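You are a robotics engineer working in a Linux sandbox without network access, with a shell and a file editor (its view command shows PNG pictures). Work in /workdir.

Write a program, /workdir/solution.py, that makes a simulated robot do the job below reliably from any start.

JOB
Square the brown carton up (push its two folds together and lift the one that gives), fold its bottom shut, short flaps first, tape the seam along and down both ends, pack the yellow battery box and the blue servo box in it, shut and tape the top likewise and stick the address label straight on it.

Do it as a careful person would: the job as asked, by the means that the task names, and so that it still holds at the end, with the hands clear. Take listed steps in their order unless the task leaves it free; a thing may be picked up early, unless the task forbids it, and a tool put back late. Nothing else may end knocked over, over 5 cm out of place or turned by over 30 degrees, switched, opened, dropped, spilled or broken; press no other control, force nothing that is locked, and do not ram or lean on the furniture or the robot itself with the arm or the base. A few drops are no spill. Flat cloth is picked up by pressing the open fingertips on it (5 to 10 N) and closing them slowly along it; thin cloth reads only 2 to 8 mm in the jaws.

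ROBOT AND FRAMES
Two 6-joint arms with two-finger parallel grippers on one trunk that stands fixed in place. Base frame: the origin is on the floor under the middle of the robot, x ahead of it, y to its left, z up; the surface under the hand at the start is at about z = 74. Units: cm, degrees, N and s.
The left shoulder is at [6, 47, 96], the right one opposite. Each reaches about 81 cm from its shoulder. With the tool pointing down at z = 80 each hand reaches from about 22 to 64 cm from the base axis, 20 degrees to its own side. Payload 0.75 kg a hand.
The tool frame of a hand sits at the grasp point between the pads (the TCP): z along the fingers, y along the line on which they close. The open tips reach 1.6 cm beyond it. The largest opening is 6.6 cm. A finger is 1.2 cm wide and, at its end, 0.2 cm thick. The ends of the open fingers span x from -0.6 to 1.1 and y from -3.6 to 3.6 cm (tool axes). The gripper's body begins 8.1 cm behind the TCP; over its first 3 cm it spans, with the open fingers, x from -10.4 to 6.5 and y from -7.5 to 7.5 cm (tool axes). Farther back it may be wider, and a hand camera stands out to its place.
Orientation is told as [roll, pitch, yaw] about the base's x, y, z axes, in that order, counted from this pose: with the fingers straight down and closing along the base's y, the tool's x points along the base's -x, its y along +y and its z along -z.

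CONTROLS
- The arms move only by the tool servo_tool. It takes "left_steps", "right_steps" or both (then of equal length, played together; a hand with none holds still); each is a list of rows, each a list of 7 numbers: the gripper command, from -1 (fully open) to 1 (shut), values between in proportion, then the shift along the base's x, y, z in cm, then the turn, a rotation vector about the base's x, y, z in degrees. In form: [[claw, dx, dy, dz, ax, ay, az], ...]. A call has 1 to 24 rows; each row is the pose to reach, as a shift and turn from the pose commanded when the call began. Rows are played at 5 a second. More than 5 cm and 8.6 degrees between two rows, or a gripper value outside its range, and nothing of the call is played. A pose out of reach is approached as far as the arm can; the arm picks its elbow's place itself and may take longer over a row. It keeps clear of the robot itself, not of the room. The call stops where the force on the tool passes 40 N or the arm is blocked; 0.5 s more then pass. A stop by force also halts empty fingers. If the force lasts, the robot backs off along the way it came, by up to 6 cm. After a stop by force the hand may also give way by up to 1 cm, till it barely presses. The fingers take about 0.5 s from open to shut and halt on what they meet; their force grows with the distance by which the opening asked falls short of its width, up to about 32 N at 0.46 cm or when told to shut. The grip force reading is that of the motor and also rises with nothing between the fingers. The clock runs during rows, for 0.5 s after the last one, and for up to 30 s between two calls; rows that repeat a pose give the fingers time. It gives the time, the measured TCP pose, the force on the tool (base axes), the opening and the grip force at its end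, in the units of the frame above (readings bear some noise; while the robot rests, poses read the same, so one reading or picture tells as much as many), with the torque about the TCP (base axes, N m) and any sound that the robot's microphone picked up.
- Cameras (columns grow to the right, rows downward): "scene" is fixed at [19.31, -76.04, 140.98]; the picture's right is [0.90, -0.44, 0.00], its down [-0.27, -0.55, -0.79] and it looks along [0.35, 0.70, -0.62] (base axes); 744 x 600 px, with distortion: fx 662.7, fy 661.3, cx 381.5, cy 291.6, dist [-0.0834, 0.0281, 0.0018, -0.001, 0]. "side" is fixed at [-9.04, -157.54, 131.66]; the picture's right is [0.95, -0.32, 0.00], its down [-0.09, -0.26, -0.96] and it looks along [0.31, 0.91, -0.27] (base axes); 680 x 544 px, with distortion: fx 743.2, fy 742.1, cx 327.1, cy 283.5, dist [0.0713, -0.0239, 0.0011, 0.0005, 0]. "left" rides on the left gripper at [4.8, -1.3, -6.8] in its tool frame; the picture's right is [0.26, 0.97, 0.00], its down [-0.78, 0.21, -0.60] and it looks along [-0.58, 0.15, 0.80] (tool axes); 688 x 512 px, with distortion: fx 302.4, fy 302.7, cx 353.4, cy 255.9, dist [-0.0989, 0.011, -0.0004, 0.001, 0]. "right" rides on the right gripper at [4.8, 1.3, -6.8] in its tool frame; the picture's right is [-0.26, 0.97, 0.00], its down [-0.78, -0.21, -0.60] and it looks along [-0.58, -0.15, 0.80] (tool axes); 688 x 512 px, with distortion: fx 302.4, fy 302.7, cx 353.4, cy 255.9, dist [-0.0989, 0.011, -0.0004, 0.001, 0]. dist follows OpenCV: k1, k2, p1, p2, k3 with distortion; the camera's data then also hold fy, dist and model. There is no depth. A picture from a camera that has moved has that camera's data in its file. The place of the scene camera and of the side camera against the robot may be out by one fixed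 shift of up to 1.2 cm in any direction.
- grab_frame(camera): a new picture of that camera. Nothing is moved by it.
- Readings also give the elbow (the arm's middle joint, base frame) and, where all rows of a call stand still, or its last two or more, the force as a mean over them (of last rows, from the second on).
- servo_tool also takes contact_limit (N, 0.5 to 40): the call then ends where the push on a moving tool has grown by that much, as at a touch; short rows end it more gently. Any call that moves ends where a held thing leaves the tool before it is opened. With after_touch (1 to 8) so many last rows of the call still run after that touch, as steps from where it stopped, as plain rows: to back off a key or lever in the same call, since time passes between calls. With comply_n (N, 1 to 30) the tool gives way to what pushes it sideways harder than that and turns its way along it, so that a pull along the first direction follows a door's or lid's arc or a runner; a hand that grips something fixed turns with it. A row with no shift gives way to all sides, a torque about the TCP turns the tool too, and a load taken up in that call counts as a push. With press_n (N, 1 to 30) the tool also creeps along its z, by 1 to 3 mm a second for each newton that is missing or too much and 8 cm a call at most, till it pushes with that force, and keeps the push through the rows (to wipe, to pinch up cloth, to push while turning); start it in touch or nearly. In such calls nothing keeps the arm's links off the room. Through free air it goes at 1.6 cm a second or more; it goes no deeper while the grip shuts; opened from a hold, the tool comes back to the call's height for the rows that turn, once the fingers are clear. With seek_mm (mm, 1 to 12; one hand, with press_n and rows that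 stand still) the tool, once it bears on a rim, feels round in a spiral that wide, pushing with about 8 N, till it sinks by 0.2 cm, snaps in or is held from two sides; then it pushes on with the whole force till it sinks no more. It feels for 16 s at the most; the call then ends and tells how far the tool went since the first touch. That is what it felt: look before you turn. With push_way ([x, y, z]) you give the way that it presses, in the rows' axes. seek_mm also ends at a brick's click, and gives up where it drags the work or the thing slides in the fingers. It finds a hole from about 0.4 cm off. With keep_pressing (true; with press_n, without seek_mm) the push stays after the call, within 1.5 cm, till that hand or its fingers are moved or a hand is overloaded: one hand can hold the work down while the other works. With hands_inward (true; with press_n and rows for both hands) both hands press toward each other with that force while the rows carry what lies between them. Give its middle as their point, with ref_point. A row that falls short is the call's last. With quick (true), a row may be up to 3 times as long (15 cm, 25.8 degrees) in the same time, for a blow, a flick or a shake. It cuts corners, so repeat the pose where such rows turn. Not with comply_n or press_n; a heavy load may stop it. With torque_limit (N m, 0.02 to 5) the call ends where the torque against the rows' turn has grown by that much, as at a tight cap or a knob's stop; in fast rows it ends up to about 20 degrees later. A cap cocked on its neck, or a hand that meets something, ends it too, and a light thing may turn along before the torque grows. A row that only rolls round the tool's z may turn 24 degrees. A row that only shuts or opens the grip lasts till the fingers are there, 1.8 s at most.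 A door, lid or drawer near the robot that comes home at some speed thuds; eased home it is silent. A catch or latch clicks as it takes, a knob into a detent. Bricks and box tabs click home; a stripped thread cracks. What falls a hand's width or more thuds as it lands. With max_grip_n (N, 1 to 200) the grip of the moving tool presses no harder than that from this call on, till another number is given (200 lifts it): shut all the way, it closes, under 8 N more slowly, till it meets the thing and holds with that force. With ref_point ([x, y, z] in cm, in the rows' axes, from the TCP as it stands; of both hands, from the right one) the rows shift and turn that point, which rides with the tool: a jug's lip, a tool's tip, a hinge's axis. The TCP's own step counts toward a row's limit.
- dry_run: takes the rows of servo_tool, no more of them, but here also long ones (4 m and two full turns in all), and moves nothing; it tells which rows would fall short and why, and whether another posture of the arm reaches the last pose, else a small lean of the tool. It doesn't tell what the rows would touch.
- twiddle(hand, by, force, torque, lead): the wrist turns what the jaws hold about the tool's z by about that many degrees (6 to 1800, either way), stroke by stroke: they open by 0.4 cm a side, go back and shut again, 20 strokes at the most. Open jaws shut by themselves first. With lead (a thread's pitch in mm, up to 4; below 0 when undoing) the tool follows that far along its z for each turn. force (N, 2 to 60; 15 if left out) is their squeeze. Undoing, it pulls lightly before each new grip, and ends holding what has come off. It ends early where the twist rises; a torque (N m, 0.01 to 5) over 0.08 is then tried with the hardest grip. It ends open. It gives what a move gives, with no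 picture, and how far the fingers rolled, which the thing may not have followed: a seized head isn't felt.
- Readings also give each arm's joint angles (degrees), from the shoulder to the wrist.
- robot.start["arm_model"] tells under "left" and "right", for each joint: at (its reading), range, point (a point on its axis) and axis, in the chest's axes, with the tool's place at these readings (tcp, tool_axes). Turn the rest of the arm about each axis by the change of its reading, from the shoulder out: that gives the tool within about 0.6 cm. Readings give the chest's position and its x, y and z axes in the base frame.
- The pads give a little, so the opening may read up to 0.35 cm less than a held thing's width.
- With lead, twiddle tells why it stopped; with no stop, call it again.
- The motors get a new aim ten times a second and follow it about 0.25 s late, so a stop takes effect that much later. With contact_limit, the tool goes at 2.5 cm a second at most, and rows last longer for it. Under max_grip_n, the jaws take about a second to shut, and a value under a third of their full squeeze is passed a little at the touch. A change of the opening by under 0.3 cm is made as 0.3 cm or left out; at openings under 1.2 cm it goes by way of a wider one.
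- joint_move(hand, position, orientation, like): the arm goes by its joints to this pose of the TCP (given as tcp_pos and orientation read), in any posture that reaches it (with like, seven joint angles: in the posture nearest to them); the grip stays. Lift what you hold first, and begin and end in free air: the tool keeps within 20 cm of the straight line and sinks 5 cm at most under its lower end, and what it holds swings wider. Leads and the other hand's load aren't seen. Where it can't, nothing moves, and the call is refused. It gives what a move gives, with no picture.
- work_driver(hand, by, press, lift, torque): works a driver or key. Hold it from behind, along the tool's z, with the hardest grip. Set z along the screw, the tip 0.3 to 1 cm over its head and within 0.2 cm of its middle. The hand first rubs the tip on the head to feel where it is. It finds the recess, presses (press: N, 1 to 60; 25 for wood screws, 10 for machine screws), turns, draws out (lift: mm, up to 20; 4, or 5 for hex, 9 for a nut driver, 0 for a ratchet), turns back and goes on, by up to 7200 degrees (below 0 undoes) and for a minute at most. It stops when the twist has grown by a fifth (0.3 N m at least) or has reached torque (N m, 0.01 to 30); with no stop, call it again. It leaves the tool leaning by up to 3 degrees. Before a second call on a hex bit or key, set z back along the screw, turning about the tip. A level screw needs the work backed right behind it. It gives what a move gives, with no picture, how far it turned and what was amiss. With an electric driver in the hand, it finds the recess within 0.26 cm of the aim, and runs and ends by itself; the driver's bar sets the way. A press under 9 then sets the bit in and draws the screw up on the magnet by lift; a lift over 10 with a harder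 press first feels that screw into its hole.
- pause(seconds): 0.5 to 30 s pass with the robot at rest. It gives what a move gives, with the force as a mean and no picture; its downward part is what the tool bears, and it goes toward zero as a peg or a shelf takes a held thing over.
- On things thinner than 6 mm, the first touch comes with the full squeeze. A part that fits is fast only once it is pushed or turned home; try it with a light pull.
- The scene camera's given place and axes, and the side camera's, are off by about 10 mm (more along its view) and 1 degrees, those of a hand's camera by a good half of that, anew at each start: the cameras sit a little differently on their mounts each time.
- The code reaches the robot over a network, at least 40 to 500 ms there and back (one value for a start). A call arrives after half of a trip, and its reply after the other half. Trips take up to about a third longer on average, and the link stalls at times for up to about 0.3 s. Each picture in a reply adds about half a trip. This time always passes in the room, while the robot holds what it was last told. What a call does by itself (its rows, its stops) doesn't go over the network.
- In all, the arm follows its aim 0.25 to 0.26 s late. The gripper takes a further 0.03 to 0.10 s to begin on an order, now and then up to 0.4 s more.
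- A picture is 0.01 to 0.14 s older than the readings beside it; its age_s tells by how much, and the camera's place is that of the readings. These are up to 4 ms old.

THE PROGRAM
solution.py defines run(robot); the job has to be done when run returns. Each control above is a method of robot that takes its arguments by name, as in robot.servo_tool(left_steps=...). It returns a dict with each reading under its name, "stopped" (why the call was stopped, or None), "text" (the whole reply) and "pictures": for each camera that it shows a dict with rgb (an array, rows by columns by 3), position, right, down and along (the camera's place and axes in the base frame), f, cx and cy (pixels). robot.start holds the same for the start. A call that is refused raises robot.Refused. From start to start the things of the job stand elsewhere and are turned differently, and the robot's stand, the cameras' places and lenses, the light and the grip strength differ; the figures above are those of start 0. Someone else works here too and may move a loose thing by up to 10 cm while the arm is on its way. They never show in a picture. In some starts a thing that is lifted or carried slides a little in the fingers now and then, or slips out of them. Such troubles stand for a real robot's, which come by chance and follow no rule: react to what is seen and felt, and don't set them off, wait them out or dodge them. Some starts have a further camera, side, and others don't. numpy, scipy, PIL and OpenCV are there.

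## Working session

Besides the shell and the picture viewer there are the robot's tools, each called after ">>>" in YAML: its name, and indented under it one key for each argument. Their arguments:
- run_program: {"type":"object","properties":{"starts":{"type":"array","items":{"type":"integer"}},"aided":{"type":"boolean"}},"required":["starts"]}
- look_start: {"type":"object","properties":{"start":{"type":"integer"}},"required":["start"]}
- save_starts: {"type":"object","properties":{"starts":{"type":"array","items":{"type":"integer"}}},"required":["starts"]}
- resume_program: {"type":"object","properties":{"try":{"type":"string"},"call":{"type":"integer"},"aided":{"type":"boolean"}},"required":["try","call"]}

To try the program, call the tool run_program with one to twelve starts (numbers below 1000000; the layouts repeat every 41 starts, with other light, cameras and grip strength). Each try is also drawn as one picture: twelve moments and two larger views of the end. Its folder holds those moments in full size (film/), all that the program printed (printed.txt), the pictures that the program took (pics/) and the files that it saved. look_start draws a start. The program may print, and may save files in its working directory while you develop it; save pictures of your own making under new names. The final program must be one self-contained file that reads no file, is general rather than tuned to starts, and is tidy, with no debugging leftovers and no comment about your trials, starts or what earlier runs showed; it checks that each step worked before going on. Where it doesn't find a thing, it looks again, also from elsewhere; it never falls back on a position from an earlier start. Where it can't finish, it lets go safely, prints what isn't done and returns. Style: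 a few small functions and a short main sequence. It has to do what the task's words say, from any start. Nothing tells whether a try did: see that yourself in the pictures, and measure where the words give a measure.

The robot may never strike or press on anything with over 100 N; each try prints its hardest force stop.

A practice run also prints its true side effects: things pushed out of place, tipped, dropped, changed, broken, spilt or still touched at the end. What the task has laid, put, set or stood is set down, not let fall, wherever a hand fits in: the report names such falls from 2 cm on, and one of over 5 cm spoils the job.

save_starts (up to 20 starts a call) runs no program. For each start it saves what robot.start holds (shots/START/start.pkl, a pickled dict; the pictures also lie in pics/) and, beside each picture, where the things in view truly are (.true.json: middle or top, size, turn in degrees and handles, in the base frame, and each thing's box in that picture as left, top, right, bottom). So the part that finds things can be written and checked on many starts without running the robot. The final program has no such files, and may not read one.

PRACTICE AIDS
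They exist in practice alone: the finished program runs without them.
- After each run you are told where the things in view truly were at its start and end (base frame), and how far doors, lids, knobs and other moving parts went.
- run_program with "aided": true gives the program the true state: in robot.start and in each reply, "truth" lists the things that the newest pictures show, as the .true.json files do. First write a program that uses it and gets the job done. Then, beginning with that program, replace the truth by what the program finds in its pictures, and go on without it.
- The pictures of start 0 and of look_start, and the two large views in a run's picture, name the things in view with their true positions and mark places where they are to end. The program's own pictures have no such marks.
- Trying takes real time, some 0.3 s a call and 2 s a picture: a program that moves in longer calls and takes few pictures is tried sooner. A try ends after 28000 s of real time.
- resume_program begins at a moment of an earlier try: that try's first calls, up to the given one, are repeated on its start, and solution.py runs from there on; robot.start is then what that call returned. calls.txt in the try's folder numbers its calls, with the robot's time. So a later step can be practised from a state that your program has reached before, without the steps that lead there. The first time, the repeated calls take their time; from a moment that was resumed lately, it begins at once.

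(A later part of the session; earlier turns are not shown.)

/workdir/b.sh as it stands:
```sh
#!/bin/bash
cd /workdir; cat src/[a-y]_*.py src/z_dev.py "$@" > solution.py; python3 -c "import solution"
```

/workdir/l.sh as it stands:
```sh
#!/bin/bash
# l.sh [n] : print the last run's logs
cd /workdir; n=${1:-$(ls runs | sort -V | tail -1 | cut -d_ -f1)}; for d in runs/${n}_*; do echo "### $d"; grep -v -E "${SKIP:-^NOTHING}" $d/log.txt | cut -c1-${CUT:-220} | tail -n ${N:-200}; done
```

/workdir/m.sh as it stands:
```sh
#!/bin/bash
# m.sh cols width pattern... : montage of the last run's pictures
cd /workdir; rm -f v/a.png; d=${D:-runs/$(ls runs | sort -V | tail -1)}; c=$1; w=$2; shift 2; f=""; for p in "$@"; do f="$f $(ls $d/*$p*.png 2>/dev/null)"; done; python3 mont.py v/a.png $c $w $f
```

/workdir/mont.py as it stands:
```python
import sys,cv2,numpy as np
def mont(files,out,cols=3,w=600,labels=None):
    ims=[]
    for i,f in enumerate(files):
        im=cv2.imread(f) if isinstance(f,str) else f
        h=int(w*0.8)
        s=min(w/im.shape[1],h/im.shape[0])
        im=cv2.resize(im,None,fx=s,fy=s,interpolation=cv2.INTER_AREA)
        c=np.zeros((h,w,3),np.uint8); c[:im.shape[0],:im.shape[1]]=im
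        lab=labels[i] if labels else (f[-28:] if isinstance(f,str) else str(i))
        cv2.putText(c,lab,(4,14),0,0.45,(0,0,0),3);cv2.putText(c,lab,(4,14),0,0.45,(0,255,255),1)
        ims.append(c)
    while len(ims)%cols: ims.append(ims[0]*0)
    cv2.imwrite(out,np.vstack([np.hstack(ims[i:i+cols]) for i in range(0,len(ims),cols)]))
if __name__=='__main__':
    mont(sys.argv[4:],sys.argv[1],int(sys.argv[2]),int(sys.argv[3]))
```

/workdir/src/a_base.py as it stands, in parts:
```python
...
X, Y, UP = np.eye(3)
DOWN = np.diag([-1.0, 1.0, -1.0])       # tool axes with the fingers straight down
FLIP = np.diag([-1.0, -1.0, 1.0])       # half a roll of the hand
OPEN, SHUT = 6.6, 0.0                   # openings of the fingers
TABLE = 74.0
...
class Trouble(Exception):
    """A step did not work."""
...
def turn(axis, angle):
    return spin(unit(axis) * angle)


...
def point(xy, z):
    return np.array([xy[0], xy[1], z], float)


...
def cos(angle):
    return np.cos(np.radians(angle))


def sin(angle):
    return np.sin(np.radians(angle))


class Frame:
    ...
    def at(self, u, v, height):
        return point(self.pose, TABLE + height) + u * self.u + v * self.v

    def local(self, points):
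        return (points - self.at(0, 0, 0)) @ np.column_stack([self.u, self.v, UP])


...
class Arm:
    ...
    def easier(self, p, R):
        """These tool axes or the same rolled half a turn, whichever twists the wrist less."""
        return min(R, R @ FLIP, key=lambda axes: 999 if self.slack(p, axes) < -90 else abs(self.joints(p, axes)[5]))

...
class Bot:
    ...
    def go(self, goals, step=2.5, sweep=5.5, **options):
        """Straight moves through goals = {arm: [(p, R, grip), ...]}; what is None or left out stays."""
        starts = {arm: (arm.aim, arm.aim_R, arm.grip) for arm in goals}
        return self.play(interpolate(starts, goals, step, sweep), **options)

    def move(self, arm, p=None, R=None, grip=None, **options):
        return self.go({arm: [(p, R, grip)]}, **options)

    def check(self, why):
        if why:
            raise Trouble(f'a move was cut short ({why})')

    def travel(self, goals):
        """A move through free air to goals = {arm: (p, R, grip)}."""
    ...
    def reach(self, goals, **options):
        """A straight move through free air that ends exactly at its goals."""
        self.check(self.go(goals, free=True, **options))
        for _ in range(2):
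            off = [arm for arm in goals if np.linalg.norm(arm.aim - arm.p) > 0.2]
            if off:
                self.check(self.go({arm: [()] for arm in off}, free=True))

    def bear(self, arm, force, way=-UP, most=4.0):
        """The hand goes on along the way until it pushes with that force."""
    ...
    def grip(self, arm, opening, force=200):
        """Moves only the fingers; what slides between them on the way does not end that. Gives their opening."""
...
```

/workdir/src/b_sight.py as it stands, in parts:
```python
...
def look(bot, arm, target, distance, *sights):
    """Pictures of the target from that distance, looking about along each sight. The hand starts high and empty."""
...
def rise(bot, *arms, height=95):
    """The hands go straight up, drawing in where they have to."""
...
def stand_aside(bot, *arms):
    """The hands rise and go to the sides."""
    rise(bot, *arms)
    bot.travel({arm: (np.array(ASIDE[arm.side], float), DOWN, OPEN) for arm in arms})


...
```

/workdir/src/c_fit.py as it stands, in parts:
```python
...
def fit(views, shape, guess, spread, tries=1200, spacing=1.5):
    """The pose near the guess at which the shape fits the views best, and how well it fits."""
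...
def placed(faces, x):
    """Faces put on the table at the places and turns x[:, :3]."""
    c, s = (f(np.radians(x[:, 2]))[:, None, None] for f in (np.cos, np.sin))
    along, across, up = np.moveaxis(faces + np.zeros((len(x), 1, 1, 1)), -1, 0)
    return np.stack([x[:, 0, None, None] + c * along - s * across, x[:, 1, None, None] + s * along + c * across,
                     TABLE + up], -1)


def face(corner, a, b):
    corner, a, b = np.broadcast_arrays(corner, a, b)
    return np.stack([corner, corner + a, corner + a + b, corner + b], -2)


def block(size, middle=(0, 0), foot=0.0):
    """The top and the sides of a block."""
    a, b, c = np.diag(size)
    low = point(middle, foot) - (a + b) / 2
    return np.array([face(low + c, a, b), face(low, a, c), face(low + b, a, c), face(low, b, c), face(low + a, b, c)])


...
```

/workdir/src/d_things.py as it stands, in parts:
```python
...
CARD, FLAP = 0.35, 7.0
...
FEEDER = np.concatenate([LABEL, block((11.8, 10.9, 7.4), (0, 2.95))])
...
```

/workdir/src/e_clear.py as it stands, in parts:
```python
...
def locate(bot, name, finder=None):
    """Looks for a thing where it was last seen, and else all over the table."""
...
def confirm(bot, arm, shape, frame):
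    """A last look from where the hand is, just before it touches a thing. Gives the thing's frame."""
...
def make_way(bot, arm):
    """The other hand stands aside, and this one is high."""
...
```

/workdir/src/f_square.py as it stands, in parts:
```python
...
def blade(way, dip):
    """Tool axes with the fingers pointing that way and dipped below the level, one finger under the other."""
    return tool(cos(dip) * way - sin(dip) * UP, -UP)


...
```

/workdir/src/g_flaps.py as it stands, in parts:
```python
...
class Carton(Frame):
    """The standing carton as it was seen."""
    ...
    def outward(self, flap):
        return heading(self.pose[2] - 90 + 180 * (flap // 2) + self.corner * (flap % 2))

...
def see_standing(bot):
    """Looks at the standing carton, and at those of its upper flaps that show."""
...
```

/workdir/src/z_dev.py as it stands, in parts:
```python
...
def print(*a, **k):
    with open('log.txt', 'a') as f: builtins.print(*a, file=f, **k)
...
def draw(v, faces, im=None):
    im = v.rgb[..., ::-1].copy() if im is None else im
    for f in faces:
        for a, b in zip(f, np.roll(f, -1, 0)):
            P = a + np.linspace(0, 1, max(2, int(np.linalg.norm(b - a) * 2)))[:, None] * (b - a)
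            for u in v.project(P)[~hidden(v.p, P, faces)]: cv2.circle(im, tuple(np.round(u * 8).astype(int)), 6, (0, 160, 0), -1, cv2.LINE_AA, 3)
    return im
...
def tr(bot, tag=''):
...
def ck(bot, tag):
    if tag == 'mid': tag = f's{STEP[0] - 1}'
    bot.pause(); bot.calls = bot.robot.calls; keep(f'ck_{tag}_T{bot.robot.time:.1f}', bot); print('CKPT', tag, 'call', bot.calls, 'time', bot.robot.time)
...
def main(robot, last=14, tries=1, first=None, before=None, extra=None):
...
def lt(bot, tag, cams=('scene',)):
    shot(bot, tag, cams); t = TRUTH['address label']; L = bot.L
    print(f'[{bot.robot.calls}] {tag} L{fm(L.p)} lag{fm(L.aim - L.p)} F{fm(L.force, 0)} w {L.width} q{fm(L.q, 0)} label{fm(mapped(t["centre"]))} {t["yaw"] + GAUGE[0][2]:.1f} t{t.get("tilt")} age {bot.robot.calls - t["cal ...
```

```bash
cd /workdir
cat > src/j_label.py <<'EOF'


# ---------------------------------------------------------------- the label

LABEL_GRIP = 3.9        # from its middle toward the end that stands out of the feeder


def take_label(bot):
    """The left fingers pinch the label's free end and draw it off its backing."""
    arm, label = bot.L, locate(bot, 'label')
    R = arm.easier(label.at(0, -LABEL_GRIP, 7.5), blade(label.v, 18))
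    bot.travel({arm: (label.at(0, -11, 17), R, 3)})
    bot.reach({arm: [(label.at(0, -8, 7.9),)]})
    label = confirm(bot, arm, lambda x: placed(FEEDER, x), label)
    bot.reach({arm: [(label.at(0, -7, 7.8),), (label.at(0, -LABEL_GRIP, 7.8),)]}, step=0.6)
    bot.grip(arm, SHUT)
    lt(bot, 'shut')  #DEV
    bot.check(bot.go({arm: [(label.at(0, v, height),) for v, height in ((-6, 8.7), (-11, 11), (-14, 14), (-16, 20))]},
                     step=0.6, free=True))
    arm.busy = True


def see_label_hang(bot):
    """How far the label has slid across and along the left fingers, and how far it has turned between them."""
    def shape(x):
        faces = []
        for across, along, turned, droop in x:
            side, ahead, flat = (R @ turn(Y, turned)).T[[0, 2, 1]]
            fold = p + (across - 3.8) * side + (along + LABEL_GRIP - 1.9) * ahead
            faces.append([face(fold, 7.6 * side, -3.8 * ahead),
                          face(fold, 7.6 * side, 7.6 * (cos(droop) * ahead - np.sign(flat[2]) * sin(droop) * flat))])
        return np.array(faces)

    views = look(bot, bot.R, bot.L.p + 4 * bot.L.R[:, 2], 25, [-0.5, 0.4, -1], [-0.1, 0.8, -1])
    p, R = bot.L.p, bot.L.R
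    x, score = fit(views, shape, (0, 0, 0, 14), (0.6, 0.5, 8, 8), 1000, 0.6)
    print('   hang', x, round(score, 2))  #DEV
    cv2.imwrite('hang.png', np.hstack([draw(v, shape(x[None])[0]) for v in views]))  #DEV
    if score < 0.6:
        raise Trouble('the label is not in the fingers')
    return x[:3]


def dabbing(carton, u, gap, opening):
    return carton.at(u, 0, carton.rim + gap), turn(UP, carton.pose[2]) @ DOWN, opening


def lay_label(bot, carton):
    """The label's far end goes down first. The right hand holds it down while the left one slips out from under it."""
    def holding(angle, back=0.0, opening=SHUT):
        p = carton.at(5.7 - (5.5 + LABEL_GRIP) * cos(angle), 0, carton.rim + (5.5 + LABEL_GRIP) * sin(angle))
        return p - nominal @ [across, 0, along] - back * axes[:, 2], axes, opening

    L, R = bot.arms
    axes = nominal = min((blade(carton.u, 36) @ roll for roll in (np.eye(3), FLIP)), key=lambda a: -a[:, 0] @ L.R[:, 0])
    across = along = 0
    stand_aside(bot, R)
    bot.reach({L: [(point(holding(65)[0], L.aim[2]), axes), holding(65)]}, step=1.5)
    across, along, turned = see_label_hang(bot)
    axes = nominal @ turn(Y, -turned)
    bot.travel({R: (carton.at(6, -8, carton.rim + 12), *dabbing(carton, 0, 0, 4)[1:])})
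    bot.reach({L: [holding(60)]})
    bot.check(bot.go({L: [holding(a) for a in range(55, 10, -5)] + [holding(8)]}, step=0.4))
    lt(bot, 'laid', ('side',))  #DEV
    bot.reach({R: [dabbing(carton, 3.8, 5, 4), dabbing(carton, 3.8, 1.2, 4)]})
    bot.check(bot.go({R: [dabbing(carton, u, gap, 4) for u, gap in ((3.8, -0.5), (3.8, 1.2), (0.6, 1.2), (0.6, -0.5))]},
                     step=0.5))
    lt(bot, 'held', ('side',))  #DEV
    bot.check(bot.go({L: [holding(8, 0, 1), holding(8, 0, 1), holding(8, 4, 1)]}, step=0.4))
    lt(bot, 'out', ('side',))  #DEV
    L.busy = False
    bot.check(bot.move(L, L.aim + 12 * carton.v + 8 * UP, free=True))
    stand_aside(bot, L)
    bot.check(bot.move(R, R.aim + 3 * UP, free=True))


def smooth_label(bot, label):
    """Both fingertips press the label down all over, from its middle outward."""
    arm = bot.R
    bot.reach({arm: [dabbing(label, 0, 4, 2), dabbing(label, 0, 0.5, 2)]})
    bot.check(bot.move(arm, *dabbing(label, 0, -0.1, 2), step=0.5))
    bot.bear(arm, 12)
    depth = label.local(arm.aim)[2] - label.rim
    for opening, u in itertools.product((2, 5.6), (0, -2.5, -4.7, 2.5, 4.7)):
        bot.check(bot.go({arm: [(point(arm.aim, TABLE + label.rim + 1.8),), dabbing(label, u, 1.8, opening),
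                                dabbing(label, u, depth, opening)]}, step=0.8))
        tr(bot, 'dab')  #DEV
    rise(bot, arm)


def see_stuck_label(bot, carton):
    """The label's place on the carton, told like the carton's own; None if it is not there."""
    make_way(bot, bot.R)
    views = look(bot, bot.R, carton.at(0, 0, carton.rim), 24, 0.2 * carton.v - UP)
    pose, score = fit(views, lambda x: placed(block((11.4, 7.6, carton.rim))[:1], x), carton.pose, (1.5, 1, 6), 2000, 0.6)
    print('   stuck', carton.local(point(pose, 0))[:2], round(pose[2] - carton.pose[2], 1), round(score, 2))  #DEV
    return Carton(np.r_[pose, 90, carton.flaps], carton.rim) if score > 0.9 else None


def stick_label(bot):
    carton = see_standing(bot)
    label = see_stuck_label(bot, carton)
    if label is None:
        take_label(bot)
        ck(bot, 'mid')  #DEV
        carton = see_standing(bot)
        lay_label(bot, carton)
        label = see_stuck_label(bot, carton)
    if label is None:
        raise Trouble('the label is not on the carton')
    smooth_label(bot, label)
    if abs(label.pose[2] - carton.pose[2]) > 8:
        print('The label is not straight.')
EOF
cat > e.py <<'EOF'
def run(robot):
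    main(robot, last=14)
EOF
./b.sh e.py
```

```text
(no output)
```

>>> resume_program:
  try: "108_start38"
  call: 928
  aided: true

```text
start 38: the program ran to its end; ended at 2158 s after 111 calls; force stops 0; side effects: none; picture: runs/112_start38/film.png
truly, at the start (base frame, cm): brown carton middle [39.0, 0.8, 74.2], turned -100.0 degrees; yellow battery box middle [49.6, 15.2, 75.7], turned -89.0 degrees; brown carton inside top [35.1, 1.5, 81.3], turned -100.0 degrees; blue servo box middle [59.3, -1.3, 75.4], turned 58.0 degrees; address label middle [58.0, 18.0, 81.5], turned -90.0 degrees; brown carton back wall middle [36.6, -13.0, 75.1], turned to 178.0 degrees (shut 90.0, open 0.0); brown carton back bottom flap middle [28.6, -11.6, 75.1], turned to 0.0 degrees (shut 90.0, open 0.0); brown carton right wall middle [36.0, -16.0, 74.4], turned to 2.0 degrees (shut 90.0, open 0.0); brown carton right bottom flap middle [28.4, -14.6, 74.4], turned to -0.0 degrees (shut 90.0, open 0.0); brown carton back top flap middle [44.6, -14.4, 75.1], turned to 0.0 degrees (shut 90.0, open 0.0); brown carton right top flap middle [43.7, -17.3, 74.4], turned to -0.0 degrees (shut 90.0, open 0.0); brown carton front bottom flap middle [31.0, 2.2, 74.2], turned to 0.0 degrees (shut 90.0, open 0.0); brown carton left wall middle [39.5, 3.7, 74.8], turned to 2.0 degrees (shut 90.0, open 0.0); brown carton left bottom flap middle [31.9, 5.1, 74.8], turned to 0.0 degrees (shut 90.0, open 0.0); brown carton front top flap middle [47.0, -0.6, 74.2], turned to 0.0 degrees (shut 90.0, open 0.0); brown carton left top flap middle [47.2, 2.4, 74.8], turned to 0.0 degrees (shut 90.0, open 0.0)
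truly, at the end (base frame, cm): brown carton middle [34.9, -19.1, 78.7], turned 160.0 degrees; address label middle [36.3, -12.2, 83.5], turned -110.0 degrees; red tape gun middle [43.6, -38.4, 76.9], turned 4.0 degrees
truly, parts that move: brown carton back wall turns from 90 (shut) to 0 (open) degrees: 178 at the start, 92.7 to 178 on the way, 92.7 at the end; brown carton back bottom flap turns from 90 (shut) to 0 (open) degrees: 0 at the start, 0 to 90 on the way, 90 at the end; brown carton right wall turns from 90 (shut) to 0 (open) degrees: 2 at the start, 2 to 87.3 on the way, 87.3 at the end; brown carton right bottom flap turns from 90 (shut) to 0 (open) degrees: -0 at the start, -0 to -0 on the way, -0 at the end; brown carton back top flap turns from 90 (shut) to 0 (open) degrees: 0 at the start, 0 to 90.5 on the way, 90.5 at the end; brown carton right top flap turns from 90 (shut) to 0 (open) degrees: -0 at the start, -0 to 98.9 on the way, 98.9 at the end; brown carton front bottom flap turns from 90 (shut) to 0 (open) degrees: 0 at the start, 0 to 90 on the way, 90 at the end; brown carton left wall turns from 90 (shut) to 0 (open) degrees: 2 at the start, 2 to 87.3 on the way, 87.3 at the end
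```

```bash
cd /workdir && ./l.sh | sed "s/ q([^)]*)//; s/'size': [^]]*\], //; s/age 0 //; s/ btf=.*//" | cut -c1-200; ./m.sh 3 500 side hang.
```

```text
### runs/112_start38
from /workdir/runs/108_start38/07_ck_s11_T1888.8.pk 1888.8 0.0
== 12 sticking the label on (t=0)
   standing [ 36.94 -12.29 -19.64  92.63  90.    95.    90.   100.  ] 0.91
[936] seen
   stuck [ 4.41 -3.44] -0.1 0.72
   fits [ 57.82  18.2  -89.71] 1.25
   seen label [ 57.82  18.2  -89.71] err [-0.   -0.15] -0.1 z 81.5
   confirm [0.5  0.3  0.64] 0.78
[957] shut L(54.5 18.4 82.2) lag(-0.1 0.0 -0.4) F(3 -4 -2) w 0.0 label(57.9 18.3 82.1) -89.6 t0 {'foot_top_z': [81.5, 82.7]}
CKPT s11 call 960 time 1971.0
   standing [ 36.89 -12.25 -19.6   92.9   90.    95.    90.   100.  ] 0.96
[968] seen L(-5.4 30.7 20.2) lag(0.2 -0.2 -0.2) F(2 -2 -3)
   hang [-0.05 -0.08  0.35 18.33] 0.84
[987] laid L(33.5 -11.0 85.0) lag(0.1 -0.0 -0.3) F(1 -2 2) w 0.0 label(36.8 -12.3 85.0) -109.6 t12 {'foot_top_z': [83.4, 86.5]}
[990] held L(33.4 -10.8 84.2) lag(0.2 -0.2 0.5) F(1 -1 -1) w 0.0 label(36.6 -12.1 84.6) -109.6 t0 {'foot_top_z': [83.4, 85.8]}
[992] out L(30.5 -9.8 87.2) lag(0.1 -0.1 -0.1) F(2 -11 -4) w 0.99 label(36.2 -12.0 83.7) -109.6 t0 {'foot_top_z': [83.4, 84.0]}
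   stuck [-0.79 -0.06] -0.0 1.4
[1005] dab R(-0.9 -0.0 9.6) lag(0.1 -0.0 -0.5) F(-0 -0 20)
[1006] dab R(-3.2 -0.0 9.6) lag(-0.1 -0.0 -0.5) F(1 -0 14)
[1007] dab R(-5.4 -0.1 9.6) lag(-0.1 0.0 -0.5) F(1 1 19)
[1008] dab R(1.8 -0.1 9.6) lag(-0.0 0.1 -0.5) F(-0 -1 17)
[1009] dab R(4.0 -0.1 9.6) lag(-0.1 -0.0 -0.5) F(0 -0 18)
[1010] dab R(-0.8 -0.2 9.6) lag(0.0 0.1 -0.5) F(-1 -4 12)
[1011] dab R(-3.2 -0.0 9.6) lag(-0.0 -0.0 -0.5) F(1 2 19)
[1012] dab R(-5.4 -0.0 9.6) lag(-0.0 -0.1 -0.5) F(1 0 19)
[1013] dab R(1.7 -0.1 9.6) lag(-0.0 -0.0 -0.5) F(-1 -2 18)
[1014] dab R(3.9 -0.1 9.6) lag(-0.0 0.0 -0.5) F(-1 -0 18)
CKPT s12 call 1016 time 2109.0
== 13 putting the tape gun back (t=2109)
   fits [ 46.15 -58.78   1.81] 1.00
   seen gun [ 46.15 -58.78   1.81] err [-0.05  0.06] 0.4 z 76.9
   fits [ 46.21 -58.95   0.91] 1.04
   fits [ 43.83 -38.08   5.57] 1.02 [ 33.78 -40.84 -56.47] 0.23
   seen gun [ 43.83 -38.08   5.57] err [-0.02  0.08] 1.1 z 76.9
CKPT s13 call 1035 time 2147.5
== 14 taking the hands away (t=2148)
CKPT s14 call 1039 time 2158.0
END
```

```bash
cd /workdir && wc -l src/*.py && cat b.sh l.sh m.sh e.py
```

```text
  340 src/a_base.py
  214 src/b_sight.py
  115 src/c_fit.py
  102 src/d_things.py
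  214 src/e_clear.py
  190 src/f_square.py
  294 src/g_flaps.py
  130 src/h_tape.py
  130 src/i_pack.py
  113 src/j_label.py
   43 src/k_main.py
  137 src/z_dev.py
 2022 total
#!/bin/bash
cd /workdir; cat src/[a-y]_*.py src/z_dev.py "$@" > solution.py; python3 -c "import solution"
#!/bin/bash
# l.sh [n] : print the last run's logs
cd /workdir; n=${1:-$(ls runs | sort -V | tail -1 | cut -d_ -f1)}; for d in runs/${n}_*; do echo "### $d"; grep -v -E "${SKIP:-^NOTHING}" $d/log.txt | cut -c1-${CUT:-220} | tail -n ${N:-200}; done
#!/bin/bash
# m.sh cols width pattern... : montage of the last run's pictures
cd /workdir; rm -f v/a.png; d=${D:-runs/$(ls runs | sort -V | tail -1)}; c=$1; w=$2; shift 2; f=""; for p in "$@"; do f="$f $(ls $d/*$p*.png 2>/dev/null)"; done; python3 mont.py v/a.png $c $w $f
def run(robot):
    main(robot, last=14)
```

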